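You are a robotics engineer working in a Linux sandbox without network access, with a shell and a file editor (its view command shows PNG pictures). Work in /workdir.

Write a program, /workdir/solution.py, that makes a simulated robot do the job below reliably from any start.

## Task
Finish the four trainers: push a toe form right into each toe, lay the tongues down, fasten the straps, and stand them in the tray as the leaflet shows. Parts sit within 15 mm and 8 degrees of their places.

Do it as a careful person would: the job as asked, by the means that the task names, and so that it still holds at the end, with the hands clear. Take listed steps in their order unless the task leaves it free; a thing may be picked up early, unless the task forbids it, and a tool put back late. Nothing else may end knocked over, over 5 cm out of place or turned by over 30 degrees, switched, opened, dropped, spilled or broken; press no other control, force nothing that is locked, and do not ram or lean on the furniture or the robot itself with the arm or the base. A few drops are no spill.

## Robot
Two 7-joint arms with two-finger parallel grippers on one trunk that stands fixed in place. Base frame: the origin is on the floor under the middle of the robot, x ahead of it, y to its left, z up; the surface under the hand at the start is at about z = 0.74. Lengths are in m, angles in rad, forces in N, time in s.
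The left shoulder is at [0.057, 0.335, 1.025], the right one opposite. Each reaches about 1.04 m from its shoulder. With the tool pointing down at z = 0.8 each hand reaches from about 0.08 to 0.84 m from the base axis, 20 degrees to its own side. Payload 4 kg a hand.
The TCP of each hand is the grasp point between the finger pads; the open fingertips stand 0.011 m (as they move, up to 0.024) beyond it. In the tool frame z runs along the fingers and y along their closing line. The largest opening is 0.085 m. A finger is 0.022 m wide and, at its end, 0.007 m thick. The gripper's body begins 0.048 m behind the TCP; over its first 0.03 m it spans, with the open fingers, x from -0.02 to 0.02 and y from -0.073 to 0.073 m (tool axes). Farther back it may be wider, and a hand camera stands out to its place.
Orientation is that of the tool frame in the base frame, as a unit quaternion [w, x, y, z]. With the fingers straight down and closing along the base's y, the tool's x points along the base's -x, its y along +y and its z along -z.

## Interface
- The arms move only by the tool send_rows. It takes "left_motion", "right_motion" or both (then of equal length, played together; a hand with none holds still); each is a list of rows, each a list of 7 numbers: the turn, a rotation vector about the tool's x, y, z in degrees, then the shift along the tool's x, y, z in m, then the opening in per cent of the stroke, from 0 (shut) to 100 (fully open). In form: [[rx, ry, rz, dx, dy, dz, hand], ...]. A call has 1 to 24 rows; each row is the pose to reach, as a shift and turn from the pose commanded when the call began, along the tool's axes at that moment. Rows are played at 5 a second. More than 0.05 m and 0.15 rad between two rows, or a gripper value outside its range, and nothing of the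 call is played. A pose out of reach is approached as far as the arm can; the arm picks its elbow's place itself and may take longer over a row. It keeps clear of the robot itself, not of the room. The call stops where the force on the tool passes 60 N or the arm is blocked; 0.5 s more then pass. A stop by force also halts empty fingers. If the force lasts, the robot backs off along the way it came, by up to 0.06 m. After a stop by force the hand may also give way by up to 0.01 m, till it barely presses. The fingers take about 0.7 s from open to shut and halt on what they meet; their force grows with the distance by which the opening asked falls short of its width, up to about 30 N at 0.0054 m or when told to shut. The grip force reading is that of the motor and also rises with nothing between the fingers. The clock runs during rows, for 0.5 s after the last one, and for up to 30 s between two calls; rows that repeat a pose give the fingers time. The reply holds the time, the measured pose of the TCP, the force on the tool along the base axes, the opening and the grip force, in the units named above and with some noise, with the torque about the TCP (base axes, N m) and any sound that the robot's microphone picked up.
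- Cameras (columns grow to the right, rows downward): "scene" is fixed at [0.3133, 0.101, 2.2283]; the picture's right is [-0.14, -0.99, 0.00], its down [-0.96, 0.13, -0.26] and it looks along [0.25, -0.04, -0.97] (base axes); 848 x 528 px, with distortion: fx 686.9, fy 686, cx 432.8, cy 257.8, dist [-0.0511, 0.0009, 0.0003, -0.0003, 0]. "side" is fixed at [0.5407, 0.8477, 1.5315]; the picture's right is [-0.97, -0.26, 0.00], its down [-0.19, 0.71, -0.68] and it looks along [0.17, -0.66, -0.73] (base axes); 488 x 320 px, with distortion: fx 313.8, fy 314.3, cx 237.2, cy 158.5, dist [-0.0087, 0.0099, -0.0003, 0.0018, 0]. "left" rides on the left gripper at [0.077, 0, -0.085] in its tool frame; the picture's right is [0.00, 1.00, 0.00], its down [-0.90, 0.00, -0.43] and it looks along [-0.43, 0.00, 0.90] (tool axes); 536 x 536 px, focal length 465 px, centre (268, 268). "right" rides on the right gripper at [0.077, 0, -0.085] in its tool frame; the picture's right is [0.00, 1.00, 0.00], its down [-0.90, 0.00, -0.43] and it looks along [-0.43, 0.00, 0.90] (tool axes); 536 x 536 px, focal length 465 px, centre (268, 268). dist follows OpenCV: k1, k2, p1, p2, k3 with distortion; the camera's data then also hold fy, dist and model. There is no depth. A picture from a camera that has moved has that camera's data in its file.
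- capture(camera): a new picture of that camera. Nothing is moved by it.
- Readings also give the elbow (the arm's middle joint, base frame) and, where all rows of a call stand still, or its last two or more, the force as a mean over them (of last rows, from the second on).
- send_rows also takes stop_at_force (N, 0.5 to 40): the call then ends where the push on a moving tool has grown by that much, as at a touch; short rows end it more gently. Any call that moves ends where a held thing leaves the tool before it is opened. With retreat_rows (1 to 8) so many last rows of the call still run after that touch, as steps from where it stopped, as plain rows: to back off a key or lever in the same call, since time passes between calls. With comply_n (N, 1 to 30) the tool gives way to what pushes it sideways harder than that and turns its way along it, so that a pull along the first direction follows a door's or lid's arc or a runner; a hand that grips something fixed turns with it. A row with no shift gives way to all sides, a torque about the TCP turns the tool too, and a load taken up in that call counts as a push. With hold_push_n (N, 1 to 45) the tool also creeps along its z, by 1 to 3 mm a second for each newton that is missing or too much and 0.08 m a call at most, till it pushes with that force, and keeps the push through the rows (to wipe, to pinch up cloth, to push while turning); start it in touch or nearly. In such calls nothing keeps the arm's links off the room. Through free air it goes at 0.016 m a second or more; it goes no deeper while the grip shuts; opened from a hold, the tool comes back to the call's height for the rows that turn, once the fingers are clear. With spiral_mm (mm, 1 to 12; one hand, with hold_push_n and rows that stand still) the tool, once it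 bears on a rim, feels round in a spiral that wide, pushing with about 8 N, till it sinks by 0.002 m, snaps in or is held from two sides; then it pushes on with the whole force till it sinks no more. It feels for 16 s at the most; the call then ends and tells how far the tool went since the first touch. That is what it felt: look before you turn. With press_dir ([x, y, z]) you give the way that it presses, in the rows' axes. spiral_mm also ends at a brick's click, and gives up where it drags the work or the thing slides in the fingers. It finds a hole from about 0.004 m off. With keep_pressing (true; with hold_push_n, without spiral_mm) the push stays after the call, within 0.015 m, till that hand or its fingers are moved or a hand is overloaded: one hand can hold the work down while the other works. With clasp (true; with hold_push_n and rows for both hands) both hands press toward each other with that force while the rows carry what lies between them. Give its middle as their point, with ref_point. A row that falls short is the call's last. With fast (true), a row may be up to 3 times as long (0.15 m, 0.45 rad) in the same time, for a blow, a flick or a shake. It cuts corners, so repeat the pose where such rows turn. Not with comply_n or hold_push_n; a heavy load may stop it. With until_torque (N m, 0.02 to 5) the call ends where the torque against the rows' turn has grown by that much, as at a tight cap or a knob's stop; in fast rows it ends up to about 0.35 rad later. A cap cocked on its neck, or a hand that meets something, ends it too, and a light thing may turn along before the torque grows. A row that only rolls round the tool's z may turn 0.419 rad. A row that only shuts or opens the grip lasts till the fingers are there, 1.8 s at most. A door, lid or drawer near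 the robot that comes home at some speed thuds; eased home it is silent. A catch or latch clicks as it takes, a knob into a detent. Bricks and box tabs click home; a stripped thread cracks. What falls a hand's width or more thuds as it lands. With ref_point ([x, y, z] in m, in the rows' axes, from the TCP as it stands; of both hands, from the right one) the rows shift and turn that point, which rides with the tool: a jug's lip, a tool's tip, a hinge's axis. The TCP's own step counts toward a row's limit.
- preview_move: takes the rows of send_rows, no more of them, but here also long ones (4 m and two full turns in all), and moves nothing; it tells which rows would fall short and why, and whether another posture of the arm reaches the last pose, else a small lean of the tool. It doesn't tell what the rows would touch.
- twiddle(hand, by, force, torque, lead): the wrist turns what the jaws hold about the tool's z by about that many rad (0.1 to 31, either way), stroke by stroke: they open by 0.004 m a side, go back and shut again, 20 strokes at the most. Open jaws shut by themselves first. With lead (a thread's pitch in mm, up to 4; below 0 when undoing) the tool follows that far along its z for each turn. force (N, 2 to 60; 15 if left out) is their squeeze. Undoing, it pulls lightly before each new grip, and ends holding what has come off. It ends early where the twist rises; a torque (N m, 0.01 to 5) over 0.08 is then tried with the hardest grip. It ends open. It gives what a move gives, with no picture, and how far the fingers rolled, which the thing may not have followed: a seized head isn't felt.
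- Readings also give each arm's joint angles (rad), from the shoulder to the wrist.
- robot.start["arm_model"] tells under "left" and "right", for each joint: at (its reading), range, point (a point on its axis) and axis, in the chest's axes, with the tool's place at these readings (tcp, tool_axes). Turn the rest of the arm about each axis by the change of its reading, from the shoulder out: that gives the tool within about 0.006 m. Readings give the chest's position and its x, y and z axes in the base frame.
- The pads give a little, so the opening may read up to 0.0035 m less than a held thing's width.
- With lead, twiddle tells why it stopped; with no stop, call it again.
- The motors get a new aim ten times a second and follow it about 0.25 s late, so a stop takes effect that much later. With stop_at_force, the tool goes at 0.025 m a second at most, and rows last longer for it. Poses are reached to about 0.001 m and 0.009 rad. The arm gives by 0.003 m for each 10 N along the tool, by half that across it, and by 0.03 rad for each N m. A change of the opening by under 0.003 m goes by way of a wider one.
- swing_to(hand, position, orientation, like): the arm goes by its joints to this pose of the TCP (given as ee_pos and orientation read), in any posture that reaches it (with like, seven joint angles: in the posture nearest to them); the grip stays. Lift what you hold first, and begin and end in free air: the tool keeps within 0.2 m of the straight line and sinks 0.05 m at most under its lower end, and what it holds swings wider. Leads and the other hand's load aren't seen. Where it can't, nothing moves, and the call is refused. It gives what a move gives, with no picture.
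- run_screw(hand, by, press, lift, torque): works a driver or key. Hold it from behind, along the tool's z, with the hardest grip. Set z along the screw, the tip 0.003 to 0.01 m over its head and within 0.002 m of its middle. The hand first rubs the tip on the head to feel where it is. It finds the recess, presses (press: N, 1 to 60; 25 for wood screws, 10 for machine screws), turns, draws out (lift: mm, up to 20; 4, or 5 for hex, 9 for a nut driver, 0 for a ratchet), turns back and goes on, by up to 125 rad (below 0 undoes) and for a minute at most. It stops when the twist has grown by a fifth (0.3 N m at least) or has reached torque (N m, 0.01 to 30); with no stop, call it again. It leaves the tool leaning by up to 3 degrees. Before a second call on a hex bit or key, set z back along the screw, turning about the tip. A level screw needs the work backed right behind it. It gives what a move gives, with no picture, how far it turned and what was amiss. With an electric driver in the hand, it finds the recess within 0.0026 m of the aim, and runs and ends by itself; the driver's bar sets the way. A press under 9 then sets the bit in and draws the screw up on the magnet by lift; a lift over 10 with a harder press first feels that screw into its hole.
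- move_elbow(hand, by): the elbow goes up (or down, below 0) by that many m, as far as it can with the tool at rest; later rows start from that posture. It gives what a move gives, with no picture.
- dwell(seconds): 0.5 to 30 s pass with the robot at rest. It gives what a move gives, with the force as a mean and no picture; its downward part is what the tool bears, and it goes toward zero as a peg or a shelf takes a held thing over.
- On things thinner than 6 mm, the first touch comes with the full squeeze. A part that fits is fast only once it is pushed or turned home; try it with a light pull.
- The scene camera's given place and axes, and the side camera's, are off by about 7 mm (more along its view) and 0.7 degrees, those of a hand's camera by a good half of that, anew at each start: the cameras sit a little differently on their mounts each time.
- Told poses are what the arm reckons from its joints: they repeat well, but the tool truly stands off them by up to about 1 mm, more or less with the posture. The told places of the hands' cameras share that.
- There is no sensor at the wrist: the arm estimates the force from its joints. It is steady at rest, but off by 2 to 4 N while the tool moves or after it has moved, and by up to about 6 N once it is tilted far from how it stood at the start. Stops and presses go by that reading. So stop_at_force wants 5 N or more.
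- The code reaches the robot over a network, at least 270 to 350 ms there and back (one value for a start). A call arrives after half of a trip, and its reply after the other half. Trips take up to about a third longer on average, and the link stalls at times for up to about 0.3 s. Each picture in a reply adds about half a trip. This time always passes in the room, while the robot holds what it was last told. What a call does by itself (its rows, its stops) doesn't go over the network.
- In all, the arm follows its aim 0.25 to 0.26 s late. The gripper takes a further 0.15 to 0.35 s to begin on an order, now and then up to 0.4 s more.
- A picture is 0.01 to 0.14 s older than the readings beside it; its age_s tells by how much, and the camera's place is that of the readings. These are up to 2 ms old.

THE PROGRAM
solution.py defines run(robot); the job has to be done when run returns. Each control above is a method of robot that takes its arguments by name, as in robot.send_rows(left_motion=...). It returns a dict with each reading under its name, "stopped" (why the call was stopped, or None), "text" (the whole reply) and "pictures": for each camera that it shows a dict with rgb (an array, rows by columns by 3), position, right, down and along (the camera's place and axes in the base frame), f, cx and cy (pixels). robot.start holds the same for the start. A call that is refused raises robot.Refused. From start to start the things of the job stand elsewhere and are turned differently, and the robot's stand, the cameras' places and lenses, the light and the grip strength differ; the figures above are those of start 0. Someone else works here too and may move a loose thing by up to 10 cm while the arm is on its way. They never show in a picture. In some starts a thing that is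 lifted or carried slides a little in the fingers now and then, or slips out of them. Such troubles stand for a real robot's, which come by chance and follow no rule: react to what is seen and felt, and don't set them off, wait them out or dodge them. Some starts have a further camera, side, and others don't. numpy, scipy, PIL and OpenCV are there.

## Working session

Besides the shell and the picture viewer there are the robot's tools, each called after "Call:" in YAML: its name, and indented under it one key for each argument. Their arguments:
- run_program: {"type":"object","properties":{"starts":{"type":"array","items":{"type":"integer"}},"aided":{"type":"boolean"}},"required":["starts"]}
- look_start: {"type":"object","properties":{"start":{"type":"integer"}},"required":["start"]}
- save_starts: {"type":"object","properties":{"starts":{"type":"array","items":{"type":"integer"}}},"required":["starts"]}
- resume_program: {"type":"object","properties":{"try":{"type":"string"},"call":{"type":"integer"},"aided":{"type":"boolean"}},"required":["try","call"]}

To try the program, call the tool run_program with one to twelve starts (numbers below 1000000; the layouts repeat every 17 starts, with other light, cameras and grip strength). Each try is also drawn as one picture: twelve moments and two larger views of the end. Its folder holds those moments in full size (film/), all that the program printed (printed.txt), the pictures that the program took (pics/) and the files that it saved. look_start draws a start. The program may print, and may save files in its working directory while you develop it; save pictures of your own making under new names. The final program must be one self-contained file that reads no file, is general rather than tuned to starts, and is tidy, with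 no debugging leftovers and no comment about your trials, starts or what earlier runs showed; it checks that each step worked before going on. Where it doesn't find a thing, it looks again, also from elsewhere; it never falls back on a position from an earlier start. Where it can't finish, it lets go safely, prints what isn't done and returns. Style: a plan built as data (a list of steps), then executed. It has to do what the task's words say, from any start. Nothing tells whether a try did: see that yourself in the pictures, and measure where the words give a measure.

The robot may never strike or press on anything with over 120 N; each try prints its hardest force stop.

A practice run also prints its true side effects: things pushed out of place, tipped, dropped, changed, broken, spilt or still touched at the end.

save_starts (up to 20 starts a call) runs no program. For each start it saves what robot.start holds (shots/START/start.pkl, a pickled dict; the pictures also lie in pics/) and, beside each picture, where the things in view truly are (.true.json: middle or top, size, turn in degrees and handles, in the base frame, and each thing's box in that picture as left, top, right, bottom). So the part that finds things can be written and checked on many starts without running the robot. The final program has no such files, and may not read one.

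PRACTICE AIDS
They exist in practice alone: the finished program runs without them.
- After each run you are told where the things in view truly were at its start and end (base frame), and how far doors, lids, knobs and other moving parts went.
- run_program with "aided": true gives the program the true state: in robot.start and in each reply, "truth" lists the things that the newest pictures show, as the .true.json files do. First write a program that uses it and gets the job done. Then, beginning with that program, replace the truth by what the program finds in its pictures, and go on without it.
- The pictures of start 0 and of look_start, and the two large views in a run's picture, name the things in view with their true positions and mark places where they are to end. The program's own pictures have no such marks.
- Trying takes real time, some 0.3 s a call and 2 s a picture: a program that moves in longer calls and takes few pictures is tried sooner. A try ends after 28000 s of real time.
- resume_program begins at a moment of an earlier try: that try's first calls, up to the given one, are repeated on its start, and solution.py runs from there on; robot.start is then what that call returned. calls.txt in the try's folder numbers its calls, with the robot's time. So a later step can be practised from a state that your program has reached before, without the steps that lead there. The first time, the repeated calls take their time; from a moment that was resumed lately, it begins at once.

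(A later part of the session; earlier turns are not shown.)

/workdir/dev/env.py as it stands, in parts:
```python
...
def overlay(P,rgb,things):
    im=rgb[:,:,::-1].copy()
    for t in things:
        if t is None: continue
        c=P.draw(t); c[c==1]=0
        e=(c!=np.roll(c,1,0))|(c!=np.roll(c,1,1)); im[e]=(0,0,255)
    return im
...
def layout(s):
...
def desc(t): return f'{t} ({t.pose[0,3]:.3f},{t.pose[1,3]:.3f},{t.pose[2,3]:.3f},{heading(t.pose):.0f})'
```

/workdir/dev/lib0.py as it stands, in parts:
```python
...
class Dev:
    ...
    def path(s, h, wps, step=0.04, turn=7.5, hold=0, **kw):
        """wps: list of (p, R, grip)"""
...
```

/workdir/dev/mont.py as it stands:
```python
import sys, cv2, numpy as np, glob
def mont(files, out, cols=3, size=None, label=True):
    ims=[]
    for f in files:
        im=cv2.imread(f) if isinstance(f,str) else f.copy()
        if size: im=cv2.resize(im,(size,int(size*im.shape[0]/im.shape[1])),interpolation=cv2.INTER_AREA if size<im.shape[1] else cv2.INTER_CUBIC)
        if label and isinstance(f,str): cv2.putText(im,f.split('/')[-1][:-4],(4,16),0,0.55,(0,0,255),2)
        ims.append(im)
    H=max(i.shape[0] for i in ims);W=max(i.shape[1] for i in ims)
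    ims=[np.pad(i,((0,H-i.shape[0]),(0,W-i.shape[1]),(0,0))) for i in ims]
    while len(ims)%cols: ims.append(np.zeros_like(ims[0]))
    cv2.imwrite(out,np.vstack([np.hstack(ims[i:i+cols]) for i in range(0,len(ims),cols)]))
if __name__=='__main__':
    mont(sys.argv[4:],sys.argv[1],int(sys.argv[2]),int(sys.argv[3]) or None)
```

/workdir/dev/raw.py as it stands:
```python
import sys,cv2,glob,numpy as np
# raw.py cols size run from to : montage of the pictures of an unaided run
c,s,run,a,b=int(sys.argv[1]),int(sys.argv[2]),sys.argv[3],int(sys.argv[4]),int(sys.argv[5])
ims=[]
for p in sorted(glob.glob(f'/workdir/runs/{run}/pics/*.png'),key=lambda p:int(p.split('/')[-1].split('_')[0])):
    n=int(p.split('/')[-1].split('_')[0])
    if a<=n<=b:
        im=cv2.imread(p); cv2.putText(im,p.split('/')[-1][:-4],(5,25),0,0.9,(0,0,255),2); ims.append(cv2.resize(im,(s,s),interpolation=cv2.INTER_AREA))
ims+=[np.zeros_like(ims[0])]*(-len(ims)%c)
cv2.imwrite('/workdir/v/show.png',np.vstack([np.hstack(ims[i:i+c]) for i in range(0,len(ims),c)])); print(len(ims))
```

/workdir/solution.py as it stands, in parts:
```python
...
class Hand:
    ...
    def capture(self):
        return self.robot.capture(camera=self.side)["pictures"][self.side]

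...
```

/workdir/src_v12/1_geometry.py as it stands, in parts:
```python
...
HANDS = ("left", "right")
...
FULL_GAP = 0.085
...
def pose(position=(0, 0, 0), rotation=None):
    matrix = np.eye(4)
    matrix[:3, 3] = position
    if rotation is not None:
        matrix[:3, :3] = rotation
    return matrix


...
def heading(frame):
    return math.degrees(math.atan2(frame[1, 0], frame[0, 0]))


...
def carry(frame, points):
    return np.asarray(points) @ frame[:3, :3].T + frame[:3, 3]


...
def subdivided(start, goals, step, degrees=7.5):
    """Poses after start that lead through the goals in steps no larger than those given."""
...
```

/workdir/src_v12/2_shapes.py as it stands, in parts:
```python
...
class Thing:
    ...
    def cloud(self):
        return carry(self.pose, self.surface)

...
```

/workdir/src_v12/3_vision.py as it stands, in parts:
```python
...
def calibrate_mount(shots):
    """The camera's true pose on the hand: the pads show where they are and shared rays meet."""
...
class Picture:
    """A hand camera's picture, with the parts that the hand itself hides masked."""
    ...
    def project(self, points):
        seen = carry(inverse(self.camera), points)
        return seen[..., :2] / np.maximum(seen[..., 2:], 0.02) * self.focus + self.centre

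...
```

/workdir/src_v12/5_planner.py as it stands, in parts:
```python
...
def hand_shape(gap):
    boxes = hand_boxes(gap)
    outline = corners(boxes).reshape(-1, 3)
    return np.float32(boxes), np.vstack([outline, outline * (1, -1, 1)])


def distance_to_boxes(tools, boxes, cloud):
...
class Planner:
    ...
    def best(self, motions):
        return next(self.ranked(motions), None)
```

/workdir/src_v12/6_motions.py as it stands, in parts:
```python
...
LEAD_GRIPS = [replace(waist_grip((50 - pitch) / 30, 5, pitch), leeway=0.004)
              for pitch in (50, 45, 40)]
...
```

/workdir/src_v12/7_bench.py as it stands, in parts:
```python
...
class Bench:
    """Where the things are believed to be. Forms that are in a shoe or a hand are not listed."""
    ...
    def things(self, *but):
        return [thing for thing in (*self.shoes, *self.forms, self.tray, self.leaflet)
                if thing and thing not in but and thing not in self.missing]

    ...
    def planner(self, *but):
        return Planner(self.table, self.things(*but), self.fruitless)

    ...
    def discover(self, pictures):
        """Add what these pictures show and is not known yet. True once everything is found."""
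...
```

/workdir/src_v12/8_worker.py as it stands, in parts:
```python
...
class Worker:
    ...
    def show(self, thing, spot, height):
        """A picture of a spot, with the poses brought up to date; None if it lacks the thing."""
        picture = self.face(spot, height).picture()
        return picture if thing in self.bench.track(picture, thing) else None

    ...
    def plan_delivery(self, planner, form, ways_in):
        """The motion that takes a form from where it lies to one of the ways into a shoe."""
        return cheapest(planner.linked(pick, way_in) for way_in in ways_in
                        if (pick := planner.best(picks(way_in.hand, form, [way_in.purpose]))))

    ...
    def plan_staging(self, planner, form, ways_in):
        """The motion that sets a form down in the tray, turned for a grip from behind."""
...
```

View /workdir/v/show.png

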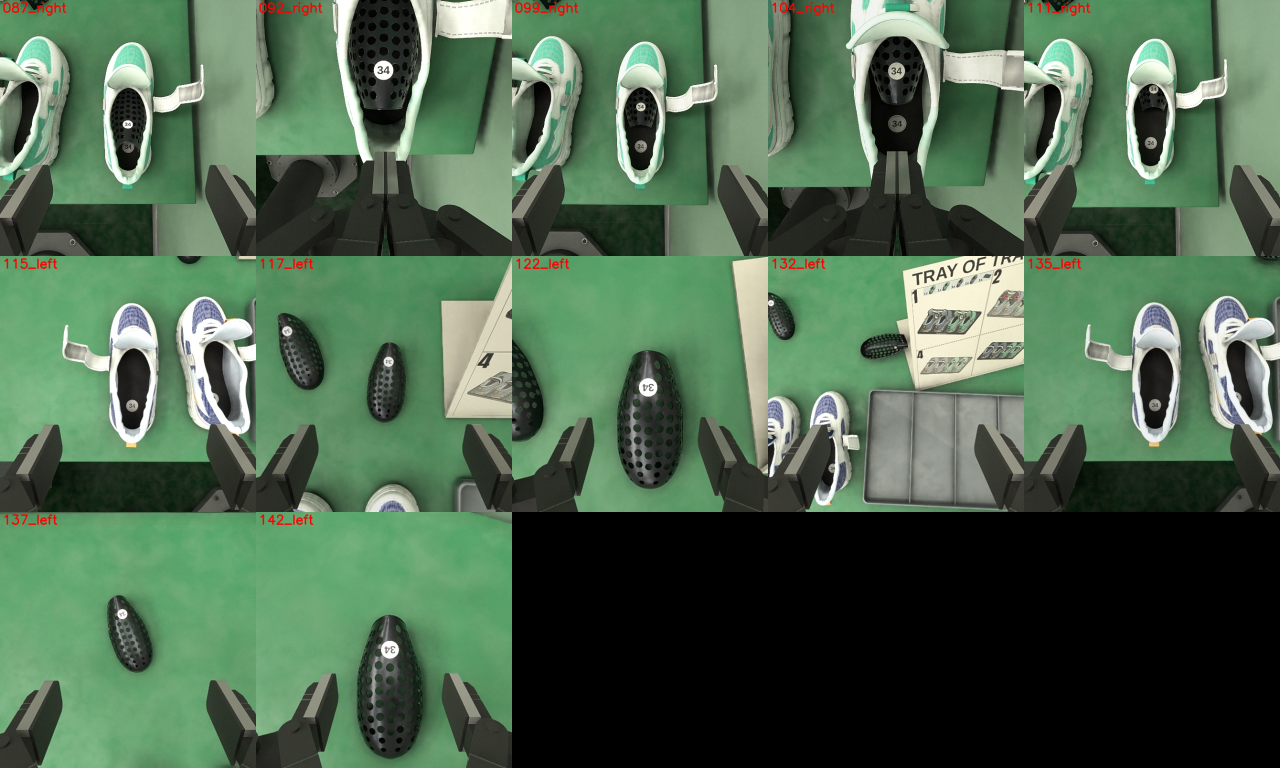

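```bash
cd /workdir && cat src/7_*.py; grep -n -A32 "^class Leaflet" src/2_*.py; cat runs/040_start168/pics/132_left.json | head -c 600
```

```text
# ------------------------------------------------------------------- what is on the table

# The leaflet's order of the bays, from the left as seen from the heel side.
BAY_ORDER = [("blue", -1), ("blue", 1), ("green", -1), ("green", 1)]
LEAST_LIKENESS = {Shoe: 0.57, Form: 0.70, Tray: 0.72}


class Bench:
    """Where the things are believed to be. Forms that are in a shoe or a hand are not listed."""

    def __init__(self):
        self.table = self.tray = self.leaflet = None
        self.shoes, self.forms = [], []
        self.missing = set()  # things that were not where they were last seen
        self.fruitless = []  # motions that did not do their work in the present step

    def things(self, *but):
        return [thing for thing in (*self.shoes, *self.forms, self.tray, self.leaflet)
                if thing and thing not in but and thing not in self.missing]

    def loose(self, *but):
        return self.things(self.tray, self.leaflet, *but)

    def planner(self, *but):
        return Planner(self.table, self.things(*but), self.fruitless)

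    def mask(self, picture, thing, held=()):
        """The pixels that can tell about a thing; the floor is as dark as a form."""
        mask = picture.besides([*self.loose(thing), *held])
        return mask & self.table.mask(picture) if isinstance(thing, Form) else mask

    def discover(self, pictures):
        """Add what these pictures show and is not known yet. True once everything is found."""
        self.table = find_table(pictures)
        for picture in pictures:
            known = {(shoe.colour, shoe.side) for shoe in self.shoes}
            for shoe in find_shoes(picture, [Shoe(None, *kind) for kind in BAY_ORDER], self.shoes):
                if (shoe.colour, shoe.side) not in known:
                    known.add((shoe.colour, shoe.side))
                    self.shoes.append(shoe)
        self.tray = self.tray or find_tray(pictures, self.shoes)
        for picture in pictures:
            self.forms += find_forms(picture, self.tray, self.mask(picture, Form(None)))
        if self.tray:
            self.leaflet = find_leaflet(pictures, self.table, self.things(self.leaflet))
        return len(self.shoes) == len(BAY_ORDER) <= len(self.forms) and bool(self.tray)

    def track(self, picture, subject):
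        """Return the things that a picture shows; its subject and what has moved get new poses."""
        def has_moved():
            distance, angle = apart(fitted.pose, thing.pose)
            return distance > 0.007 or angle > 5

        seen = []
        for thing in (*self.loose(), self.tray):
            mask, is_tray = self.mask(picture, thing), thing is self.tray
            if picture.in_view(thing, mask | is_tray) < (0.88 if is_tray else 0.6):
                continue
            fitted = fit(thing, [(picture, mask)], 0.032 if is_tray else 0.004)[1]
            if isinstance(thing, Shoe) and has_moved():
                toe = carry(fitted.pose, TOE_MIDDLE)
                fitted = fit_by_toe([thing], toe, picture, mask, thing.pose[2, 3])
            in_doubt = (thing is subject and isinstance(thing, Form)
                        and (thing.upturned or lies_upturned(fitted, picture)))
            if in_doubt or likeness(fitted, picture, mask) < LEAST_LIKENESS[type(thing)]:
                self.missing.add(thing)
                continue
            if thing is subject or has_moved():
                thing.pose = fitted.pose
            self.missing.discard(thing)
            seen.append(thing)
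        return seen + self.rediscover(picture)

    def stray_form(self, picture, shoe):
        """A rough stand-in for a form that lies on a shoe or leans against it, if one does."""
        inside = np.isin(picture.draw(shoe), [PATCH_CODES[kind] for kind in ("lining", "black")])
        mask = picture.besides(self.loose(shoe)) & self.table.mask(picture) & ~inside
        strays = (Form(level(*middle[:2], heading(shoe.pose), TABLE_Z))
                  for middle in picture.blobs(picture.classes["dark"], mask, 0.05, 0.0015))
        return next((form for form in strays if form.crowds(shoe.pose)), None)

    def lacks_forms(self):
        return len(set(self.forms) - self.missing) < sum(not shoe.seat for shoe in self.shoes)

    def write_off(self, thing):
        """Stop looking for a thing; a form that is nowhere to be seen may be in any shoe."""
        self.missing.discard(thing)
        if thing in self.forms:
            self.forms.remove(thing)
            for shoe in self.shoes if self.lacks_forms() else ():
                shoe.seat = shoe.seat or Seat()

    def rediscover(self, picture):
        """Return the missing things that a picture shows; unexpected forms are noted too."""
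        def claim(thing, found):
            nearest = min(found, key=lambda new: np.dot(apart(new.pose, thing.pose), (1, 0.0003)))
            found.remove(nearest)
            thing.pose = nearest.pose
            if isinstance(thing, Form):
                thing.upturned = nearest.upturned
            self.missing.discard(thing)

        sought = set(self.missing)
        for shoe in self.shoes:
            if shoe in sought and (found := find_shoes(picture, [shoe], self.loose())):
                claim(shoe, found)
        if self.tray in sought and (tray := find_tray([picture], self.loose())):
            claim(self.tray, [tray, Tray(tray.pose @ level(0, 0, 180))])
        found = find_forms(picture, self.tray, self.mask(picture, Form(None)))
        while found and (lost := self.missing.intersection(self.forms)):
            likeliest = min(lost, key=lambda form: min(apart(form.pose, new.pose) for new in found))
            claim(likeliest, found)
        self.forms += [] if self.missing else found
        return list(sought - self.missing)


149:class Leaflet(Thing):
150-    """A card folded like a tent; its origin is the middle of its front edge."""
151-
152-    edges = [mm((x, -210, z), (x, 210, z)) for x, z in ((0, 0), (170, 235), (220, 0))]
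153-    surface = skin(*edges, spacing=0.012)
154-
155-
156-def finger_reach(gap):
157-    """How far the fingertips stand beyond the TCP; they swing forward as they close."""
158-    return 0.011 + 0.95 * (math.sqrt(0.05715 ** 2 - (gap / 2 - 0.005) ** 2) - 0.0431)
159-
160-
161-def hand_boxes(gap):
162-    """The half y > 0 of the hand as boxes in the tool frame, from the fingertip to the wrist."""
163-    h, tip, wide = 500 * gap, 1000 * finger_reach(gap), gap / FULL_GAP
164-    return mm((-11, 11, h, h + 8, tip - 10, tip),
165-              (-11, 11, h, h + 14, tip - 40, tip - 10),
166-              (-14, 14, h, h + 22, tip - 46, tip - 38),
167-              (-20, 20, h, h + 31, tip - 60, tip - 45),
168-              (-20, 20, 0, 46 + 27 * wide, tip - 75, tip - 60),
169-              (-20, 20, 0, 62 + 11 * wide, -95, tip - 75),
170-              (-38, 38, 0, 42, -165, -65),
171-              (30, 100, 0, 24, -120, -80),
172-              (-60, -30, 0, 20, -120, -84),
173-              (40, 95, 0, 45, -168, -140),
174-              (-48, 48, 0, 48, -350, -140))
175-
176-
{"position": [0.712, 0.2091, 1.286], "right": [-0.0043, -1.0, -0.0003], "down": [-0.9905, 0.0043, -0.1373], "along": [0.1372, -0.0002, -0.9905], "f": 465.3, "cx": 268.0, "cy": 268.0, "age_s": 0.019}
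```

```bash
cd /workdir && grep -n -A28 "^def find_leaflet" src/3_*.py; cat > dev/resurvey.py <<'E'
import sys; sys.path.insert(0,'/workdir/dev')
from env import *
def raw(run):
    out={}
    for p in sorted(glob.glob(f'/workdir/runs/{run}/pics/*.png'),key=lambda p:int(p.split('/')[-1].split('_')[0])):
        n,side=p.split('/')[-1][:-4].split('_')
        if int(n): out[int(n)]=(side,p)
    return out
def shot(p): return dict(json.load(open(p[:-4]+'.json')),rgb=cv2.imread(p)[:,:,::-1].copy())
def resurvey(run,k=10):
    R=raw(run); S=[(s,shot(p)) for s,p in list(R.values())[:k]]
    M={side:calibrate_mount([x for s,x in S if s==side]) for side in HANDS}
    B=Bench(); P=[Picture(x,M[s],FULL_GAP) for s,x in S]; B.discover(P)
    return R,M,B,S,P
if __name__=='__main__':
    R,M,B,S,P=resurvey(sys.argv[1])
    for t in B.things(): print(desc(t))
    ims=[]
    for n in map(int,sys.argv[2:]):
        s,p=R[n]; x=shot(p); Q=Picture(x,M[s],FULL_GAP); im=overlay(Q,x['rgb'],B.things(B.leaflet))
        if B.leaflet:
            for u,v in Q.project(B.leaflet.cloud())[:,:2]: cv2.circle(im,(int(u),int(v)),1,(255,0,0))
        ims.append(cv2.resize(im,(420,420)))
    print(list(R)[:12]); cv2.imwrite('/workdir/v/show.png',np.hstack(ims))
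E
grep -n "def " src/3_*.py | head -50; cd dev && python3 resurvey.py 040_start168 117 132 122
```

```text
399:def find_leaflet(pictures, table, others):
400-    views = [(picture, picture.besides(others)) for picture in pictures]
401-    guesses = [Leaflet(frame) for middle in plain_blobs(views, 0.055, 0.015)
402-               if table.right < middle[1] < table.left and middle[0] > table.front
403-               for frame in poses_around(middle, 0.04, (-15, 0, 15))]
404-    return best_fit(guesses, views, first=0.032) if guesses else None
405-
406-
407-@dataclass
408-class Table:
409-    front: float
410-    right: float
411-    left: float
412-
413-    def bears(self, points):
414-        x, y = points[:, 0], points[:, 1]
415-        return x.min() > self.front + 0.01 and y.min() > self.right and y.max() < self.left
416-
417-    def mask(self, picture):
418-        pixels = np.dstack(np.meshgrid(*map(np.arange, picture.size[::-1])))
419-        x, y, _ = picture.ground(pixels, 0).transpose(2, 0, 1)
420-        return (x > self.front + 0.004) & (y > self.right + 0.004) & (y < self.left - 0.004)
421-
422-
423-def find_table(pictures):
424-    """The table's edges: where its green ends, seen from above, with a drop in brightness."""
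425-    step = 0.002
426-    xs, ys = np.arange(0.3, 1.05, step), np.arange(-1.0, 1.0, step)
427-    grid = np.stack(np.meshgrid(xs, ys, TABLE_Z, indexing="ij"), -1)[:, :, 0]
26:def shoe_patches(colour, side, tongue_down, strapped):
42:def form_patches(upturned):
51:def patches(thing):
63:def classify(rgb):
89:def roughness(image, scale):
93:def tool_of(shot):
98:def sight_pads(shots):
109:    def directions(changes):
127:def matched_rays(shots):
147:def calibrate_mount(shots):
152:    def mount(change):
155:    def misfit(change):
173:    def __init__(self, shot, mount, gap):
187:    def project(self, points):
191:    def ground(self, pixels, height):
197:    def sample(self, image, points):
203:    def fill(self, canvas, points, code, hull=True):
207:    def draw(self, thing):
219:    def besides(self, things):
226:    def score(self, thing, mask):
231:    def pixel_area(self, place):
234:    def in_view(self, thing, mask):
238:    def blobs(self, image, mask, height, least_area):
251:def likeness(thing, picture, mask):
271:def slide_on_table(x, y, swing):
275:def fit(thing, views, first=0.008, last=0.0004, change=slide_on_table):
281:    def score(candidate):
299:def best_fit(guesses, views, keep=2, first=0.008):
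305:def poses_around(place, offset, turns, z=TABLE_Z):
310:def fit_by_toe(kinds, toe, picture, mask, floor=TABLE_Z):
316:def find_shoes(picture, kinds, others=()):
329:def lies_upturned(form, picture):
336:def find_stickers(picture, mask):
338:    def dark_around(place):
347:def find_forms(picture, tray, mask):
349:    def fitted(guesses, first):
352:    def round_about(place, offset):
356:    def holes_ahead(frame):
360:    def is_new(place):
363:    def convinces(form):
381:def plain_blobs(views, height, least_area):
386:def find_tray(pictures, others):
399:def find_leaflet(pictures, table, others):
413:    def bears(self, points):
417:    def mask(self, picture):
423:def find_table(pictures):
432:    def span(profile, places):
442:def label_contrast(picture, tray):
453:def form_seat(picture, shoe):
455:    def brightness(points):
blue right trainer (0.641,0.497,0.740,-2)
blue left trainer (0.652,0.368,0.740,6)
green right trainer (0.652,-0.215,0.740,-6)
green left trainer (0.637,-0.401,0.740,-0)
form (0.913,0.379,0.740,174)
form (0.961,0.517,0.740,-160)
form (0.903,-0.380,0.740,-48)
form (0.901,-0.210,0.740,-36)
tray (0.635,0.075,0.740,-3)
leaflet (0.862,0.081,0.740,-1)
[5, 7, 10, 12, 16, 20, 22, 24, 27, 31, 34, 37]
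```

View /workdir/v/show.png

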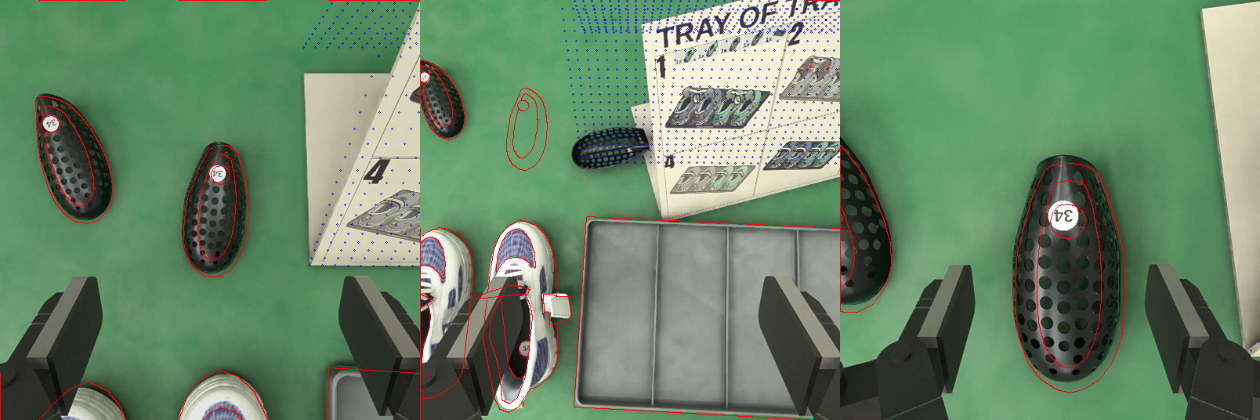

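```bash
cd /workdir && cat > dev/peek.py <<'E'
def run(robot):
    s = robot.start
    print(s.get("stopped")); print(str(s.get("text"))[:900])
    for cam in ("scene", "left", "right", "side"):
        try: robot.capture(camera=cam)
        except Exception as e: pass
E
cp dev/peek.py solution.py
```

```text
(no output)
```

Call:
resume_program:
  try: "040_start168"
  call: 97

```text
start 168: the program ran to its end; ended at 258 s after 4 calls; force stops 0; side effects: none; picture: runs/041_start168/film.png
truly, at the start (base frame, m): pair tray middle [0.635, 0.075, 0.752], turned 87.0 degrees; blue left trainer middle [0.652, 0.367, 0.793], turned -84.0 degrees; toe form middle [0.965, 0.516, 0.76], turned 110.0 degrees; blue right trainer middle [0.641, 0.495, 0.793], turned -92.0 degrees; toe form middle [0.915, 0.379, 0.76], turned 84.0 degrees; green left trainer middle [0.638, -0.4, 0.793], turned -90.0 degrees; toe form middle [0.901, -0.209, 0.76], turned -125.0 degrees; green right trainer middle [0.652, -0.216, 0.793], turned -96.0 degrees; toe form middle [0.903, -0.379, 0.76], turned -138.0 degrees; green right strap end middle [0.662, -0.139, 0.88], turned to 68.8 degrees (shut 0.0, open 70.0); green right inner collar middle [0.62, -0.185, 0.812], turned to -0.0 degrees (shut 0.0, open 28.0); green right outer collar middle [0.615, -0.241, 0.812], turned to -0.0 degrees (shut 0.0, open 28.0); green right tongue middle [0.675, -0.219, 0.845], turned to 60.0 degrees (shut 0.0, open 75.0); green right strap middle [0.66, -0.157, 0.824], turned to 86.0 degrees (shut 0.0, open 88.0); green left outer collar middle [0.603, -0.37, 0.812], turned to -0.0 degrees (shut 0.0, open 28.0); blue left strap end middle [0.663, 0.29, 0.88], turned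 to 68.8 degrees (shut 0.0, open 70.0)
truly, at the end (base frame, m): pair tray middle [0.635, 0.074, 0.752], turned 87.0 degrees; blue left trainer middle [0.652, 0.367, 0.793], turned -84.0 degrees; toe form middle [0.965, 0.516, 0.76], turned 110.0 degrees; blue right trainer middle [0.641, 0.495, 0.793], turned -92.0 degrees; toe form middle [0.881, 0.244, 0.751], turned -171.0 degrees; green left trainer middle [0.652, -0.37, 0.793], turned -91.0 degrees; toe form middle [0.913, -0.265, 0.76], turned -91.0 degrees; green right trainer middle [0.652, -0.216, 0.793], turned -96.0 degrees; toe form middle [0.703, -0.373, 0.783], turned -90.0 degrees; blue left strap end middle [0.663, 0.29, 0.88], turned to 68.8 degrees (shut 0.0, open 70.0); blue left strap middle [0.661, 0.308, 0.824], turned to 86.0 degrees (shut 0.0, open 88.0); blue left tongue middle [0.676, 0.37, 0.845], turned to 60.0 degrees (shut 0.0, open 75.0); blue left inner collar middle [0.62, 0.335, 0.812], turned to -0.0 degrees (shut 0.0, open 28.0); blue left outer collar middle [0.614, 0.392, 0.812], turned to -0.0 degrees (shut 0.0, open 28.0); trainer leaflet middle [0.915, -0.015, 0.873], turned -76.0 degrees; blue right tongue middle [0.664, 0.494, 0.845], turned to 60.0 degrees (shut 0.0, open 75.0)
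truly, parts that move: green right strap end turns from 0 (shut) to 70 (open) degrees: 68.8 at the start, 68.8 to 68.8 on the way, 68.8 at the end; green right inner collar turns from 0 (shut) to 28 (open) degrees: -0 at the start, -0 to -0 on the way, -0 at the end; green right outer collar turns from 0 (shut) to 28 (open) degrees: -0 at the start, -0 to -0 on the way, -0 at the end; green right tongue turns from 0 (shut) to 75 (open) degrees: 60 at the start, 60 to 60 on the way, 60 at the end; green right strap turns from 0 (shut) to 88 (open) degrees: 86 at the start, 86 to 86 on the way, 86 at the end; green left outer collar turns from 0 (shut) to 28 (open) degrees: -0 at the start, -0 to 9.8 on the way, -0 at the end; blue left strap end turns from 0 (shut) to 70 (open) degrees: 68.8 at the start, 68.8 to 68.8 on the way, 68.8 at the end; blue left inner collar turns from 0 (shut) to 28 (open) degrees: -0 at the start, -0 to -0 on the way, -0 at the end
stopped in row 17 (left hand): the held thing left the tool; the commanded pose is now the measured one
t: 255.8
left_ee_pos: [0.7848, 0.2128, 0.8353]
left_orientation: [0.134, 0.744, -0.616, 0.224]
left_contact_force: [-1.5, 0.9, -1.4]
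left_torque: [-0.29, -0.25, -0.05]
left_finger_gap: 0.0435
left_gripper_force: 0.0
left_joint angles: [-0.159, 1.141, -0.344, 0.796, -0.218, 1.068, 1.51]
left_elbow: [0.4359, 0.396, 1.2018]
right_ee_pos: [0.4399, -0.3302, 1.0948]
right_orientation: [-0.002, 0.996, 0.001, 0.086]
right_contact_force: [0.0, 0.0, 0.7]
right_torque: [0.03, 0.09, -0.01]
right_finger_gap: 0.0851
right_gripper_force: 0.2
right_joint angles: [-0.045, 0.038, -0.038, 1.679, -0.003, 1.251, 0.01]
right_elbow: [0.0749, -0.3361, 1.4449]
left joints allow a turn about the tool's z of: [1.745, -4.887]
chest position: [0.0001, 0.0, 1.0249]
chest axes: [[1.0, 0.0, 0.0], [0.0, 1.0, 0.0], [0.0, 0.0, 1.0]]
stopped in row 17 (left hand): the held thing left the tool; the commanded pose is now the
```

```bash
cd /workdir; cat > dev/t168.py <<'E'
from resurvey import *
R,M,B,S,P=resurvey('040_start168')
Rb,*_=layout(168%17); W=Worker(Rb); W.bench=B
shoe=[s for s in B.shoes if str(s).startswith('blue right')][0]
form=[f for f in B.forms if abs(f.pose[1,3]-0.379)<0.02][0]
ways=list(filter(None,(W.best(insertions,shoe,g) for g in LEAD_GRIPS)))
pl=B.planner(form); mv=W.plan_delivery(pl,form,ways) or W.plan_staging(pl,form,ways)
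print(mv.cost,len(mv.legs))
L=cKDTree(B.leaflet.cloud()); load=mv.legs[3].load
down=mv.legs[1].goals[-1]
for t in subdivided(down,subdivided(down,mv.legs[2].goals,0.013)+mv.legs[3].goals+mv.legs[4].goals,0.041,7.5):
    c=carry(t,load.cloud()); boxes,out=hand_shape(0.045)
    print(t[:3,3],round(heading(t)),(t@load.pose)[:3,3],round(1000*L.query(c)[0].min()),round(1000*distance_to_boxes(t[None],boxes,B.leaflet.cloud())))
E
cd dev && python3 t168.py
```

```text
17.264439632202492 8
[0.907 0.377 0.791] -8 [0.913 0.379 0.753] 62 12
[0.907 0.377 0.803] -8 [0.913 0.379 0.765] 60 12
[0.907 0.377 0.803] -8 [0.913 0.379 0.765] 60 12
[0.898 0.357 0.819] -16 [0.903 0.357 0.781] 37 12
[0.894 0.35  0.846] -18 [0.9   0.35  0.808] 27 12
[0.891 0.343 0.872] -21 [0.896 0.343 0.834] 19 12
[0.888 0.337 0.899] -23 [0.893 0.337 0.861] 15 12
[0.877 0.318 0.899] -30 [0.882 0.317 0.861] 17 12
[0.865 0.3   0.899] -38 [0.87  0.298 0.861] 22 12
[0.853 0.283 0.899] -45 [0.858 0.281 0.861] 34 12
[0.84  0.267 0.883] -52 [0.844 0.264 0.845] 38 12
[0.826 0.251 0.851] -60 [0.83  0.248 0.813] 35 12
[0.812 0.237 0.835] -67 [0.815 0.233 0.797] 42 12
[0.797 0.223 0.835] -75 [0.8   0.219 0.797] 58 12
[0.781 0.211 0.835] -82 [0.784 0.206 0.797] 73 12
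[0.765 0.199 0.835] -89 [0.767 0.194 0.797] 88 12
[0.748 0.188 0.835] -97 [0.749 0.183 0.797] 101 12
[0.73  0.178 0.835] -104 [0.73  0.173 0.797] 115 12
[0.711 0.169 0.835] -111 [0.711 0.164 0.797] 129 12
[0.692 0.161 0.819] -119 [0.691 0.156 0.781] 139 12
[0.672 0.154 0.819] -126 [0.671 0.149 0.781] 155 12
[0.652 0.147 0.819] -133 [0.65  0.143 0.781] 172 12
[0.631 0.142 0.819] -141 [0.628 0.137 0.781] 191 12
[0.609 0.138 0.819] -148 [0.606 0.133 0.781] 210 12
[0.586 0.134 0.819] -155 [0.583 0.13  0.781] 230 12
[0.586 0.134 0.808] -155 [0.583 0.13  0.77 ] 229 12
[0.586 0.134 0.808] -155 [0.583 0.13  0.77 ] 229 12
```

```bash
cd /workdir && ls runs/041_start168/pics runs/041_start168/film; python3 - <<'E'
import cv2,glob,numpy as np
ps=[p for p in sorted(glob.glob('/workdir/runs/041_start168/pics/*.png')) if '/000_' not in p and ('scene' in p or 'left' in p)]
ims=[cv2.imread(p) for p in ps]; ims=[cv2.resize(i,(int(i.shape[1]*500/i.shape[0]),500)) for i in ims]
cv2.imwrite('/workdir/v/show.png',np.hstack(ims))
E
```

```text
runs/041_start168/film:
00_0s.png
01_23s.png
02_35s.png
03_52s.png
04_91s.png
05_110s.png
06_123s.png
07_148s.png
08_173s.png
09_205s.png
10_230s.png
11_258s.png

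runs/041_start168/pics:
127_scene.json
127_scene.png
128_left.json
128_left.png
129_right.json
129_right.png
130_side.json
130_side.png
```

View /workdir/v/show.png

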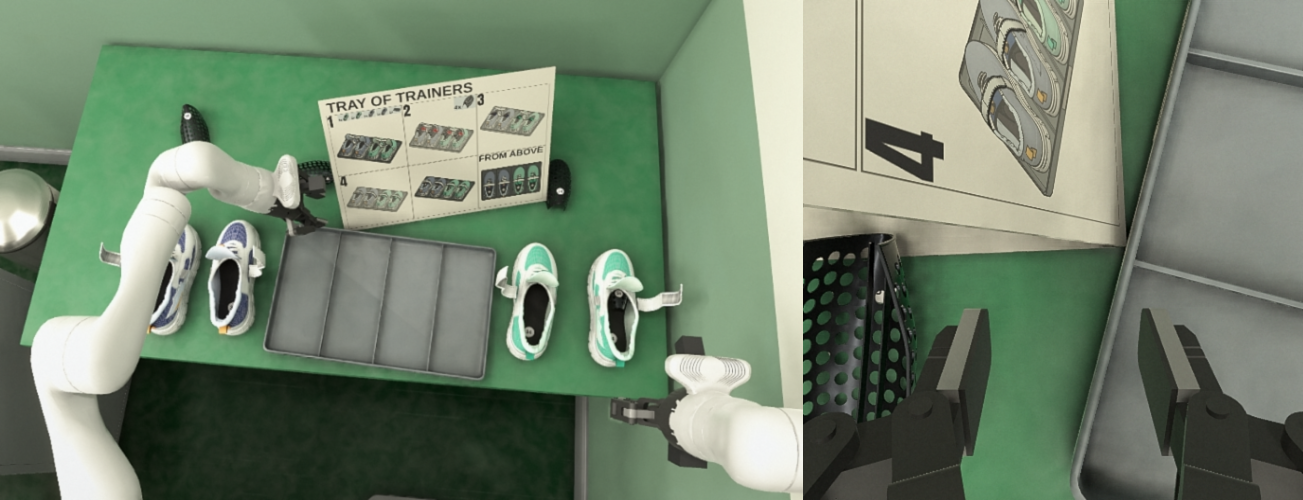

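```bash
cd /workdir; python3 dev/raw.py 5 256 040_start163 176 248
```

```text
15
```

View /workdir/v/show.png

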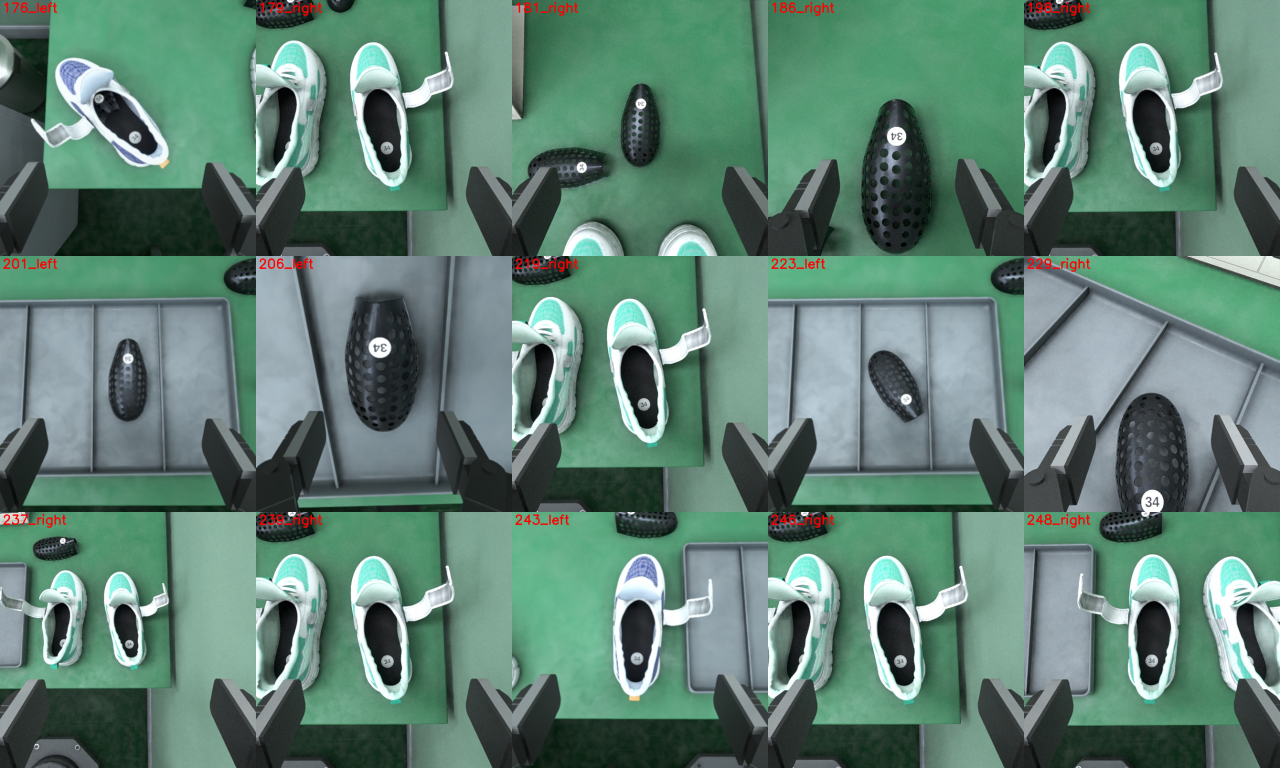

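Call:
resume_program:
  try: "040_start163"
  call: 193

```text
start 163: the program ran to its end; ended at 509 s after 4 calls; force stops 0; side effects: fin mint r form on the floor; picture: runs/042_start163/film.png
truly, at the start (base frame, m): pair tray middle [0.713, 0.081, 0.752], turned -89.0 degrees; blue left trainer middle [0.696, 0.371, 0.793], turned -92.0 degrees; toe form middle [0.93, 0.508, 0.76], turned 112.0 degrees; blue right trainer middle [0.694, 0.565, 0.793], turned -4.0 degrees; toe form middle [0.895, 0.356, 0.76], turned -178.0 degrees; green left trainer middle [0.697, -0.374, 0.793], turned -80.0 degrees; toe form middle [0.893, -0.19, 0.76], turned 3.0 degrees; green right trainer middle [0.701, -0.232, 0.793], turned -93.0 degrees; toe form middle [0.952, -0.3, 0.76], turned 88.0 degrees; green right strap end middle [0.708, -0.155, 0.88], turned to 68.8 degrees (shut 0.0, open 70.0); blue left strap end middle [0.696, 0.294, 0.88], turned to 68.8 degrees (shut 0.0, open 70.0); green right inner collar middle [0.667, -0.203, 0.812], turned to -0.0 degrees (shut 0.0, open 28.0); green right outer collar middle [0.665, -0.26, 0.812], turned to -0.0 degrees (shut 0.0, open 28.0); green right tongue middle [0.725, -0.234, 0.845], turned to 60.0 degrees (shut 0.0, open 75.0); blue left inner collar middle [0.66, 0.345, 0.812], turned to -0.0 degrees (shut 0.0, open 28.0); green right strap middle [0.706, -0.173, 0.824], turned to 86.0 degrees (shut 0.0, open 88.0)
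truly, at the end (base frame, m): pair tray middle [0.713, 0.081, 0.752], turned -89.0 degrees; blue left trainer middle [0.696, 0.371, 0.793], turned -92.0 degrees; toe form middle [0.701, 0.701, 0.783], turned -49.0 degrees; blue right trainer middle [0.664, 0.666, 0.793], turned -47.0 degrees; toe form middle [0.895, 0.356, 0.76], turned -178.0 degrees; green left trainer middle [0.697, -0.374, 0.793], turned -80.0 degrees; toe form middle [0.893, -0.19, 0.76], turned 3.0 degrees; green right trainer middle [0.701, -0.232, 0.793], turned -93.0 degrees; toe form middle [0.614, 0.139, 0.011], turned -96.0 degrees; green left strap end middle [0.714, -0.45, 0.88], turned to 68.8 degrees (shut 0.0, open 70.0); green left tongue middle [0.721, -0.369, 0.845], turned to 60.0 degrees (shut 0.0, open 75.0); green left strap middle [0.711, -0.432, 0.824], turned to 86.0 degrees (shut 0.0, open 88.0); green left inner collar middle [0.668, -0.408, 0.812], turned to -0.0 degrees (shut 0.0, open 28.0); green left outer collar middle [0.658, -0.352, 0.812], turned to -0.0 degrees (shut 0.0, open 28.0); green right tongue middle [0.725, -0.234, 0.845], turned to 60.0 degrees (shut 0.0, open 75.0); green right outer collar middle [0.665, -0.26, 0.812], turned to -0.0 degrees (shut 0.0, open 28.0)
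truly, parts that move: green right strap end turns from 0 (shut) to 70 (open) degrees: 68.8 at the start, 68.8 to 68.8 on the way, 68.8 at the end; blue left strap end turns from 0 (shut) to 70 (open) degrees: 68.8 at the start, 68.8 to 68.8 on the way, 68.8 at the end; green right inner collar turns from 0 (shut) to 28 (open) degrees: -0 at the start, -0 to -0 on the way, -0 at the end; green right outer collar turns from 0 (shut) to 28 (open) degrees: -0 at the start, -0 to -0 on the way, -0 at the end; green right tongue turns from 0 (shut) to 75 (open) degrees: 60 at the start, 60 to 60 on the way, 60 at the end; blue left inner collar turns from 0 (shut) to 28 (open) degrees: -0 at the start, -0 to -0 on the way, -0 at the end; green right strap turns from 0 (shut) to 88 (open) degrees: 86 at the start, 86 to 86 on the way, 86 at the end; blue left strap turns from 0 (shut) to 88 (open) degrees: 86 at the start, 86 to 86 on the way, 86 at the end
stopped in row 24 (right hand): the held thing left the tool; the commanded pose is now the measured one
t: 506.0
left_ee_pos: [0.4404, 0.33, 1.0943]
left_orientation: [0.002, 0.996, 0.0, 0.088]
left_contact_force: [-0.2, -0.5, 0.3]
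left_torque: [0.01, -0.09, 0.14]
left_finger_gap: 0.0851
left_gripper_force: 0.1
left_joint angles: [0.021, 0.035, 0.03, 1.684, -0.005, 1.246, 0.009]
left_elbow: [0.075, 0.335, 1.4449]
right_ee_pos: [0.6803, -0.378, 0.9661]
right_orientation: [0.006, 0.993, 0.094, -0.069]
right_contact_force: [0.2, 0.2, -0.3]
right_torque: [0.18, -0.04, 0.16]
right_finger_gap: 0.0451
right_gripper_force: 0.1
right_joint angles: [0.028, 0.981, 0.365, 0.562, -0.255, 1.758, 0.358]
right_elbow: [0.411, -0.3259, 1.2569]
right joints allow a turn about the tool's z of: [3.491, -2.793]
chest position: [0.0001, 0.0, 1.0246]
chest axes: [[1.0, 0.0, -0.0002], [0.0, 1.0, 0.0], [0.0002, 0.0, 1.0]]
heard: thud
stopped in row 24 (right hand): the held thing left the tool; the commanded pose i
```

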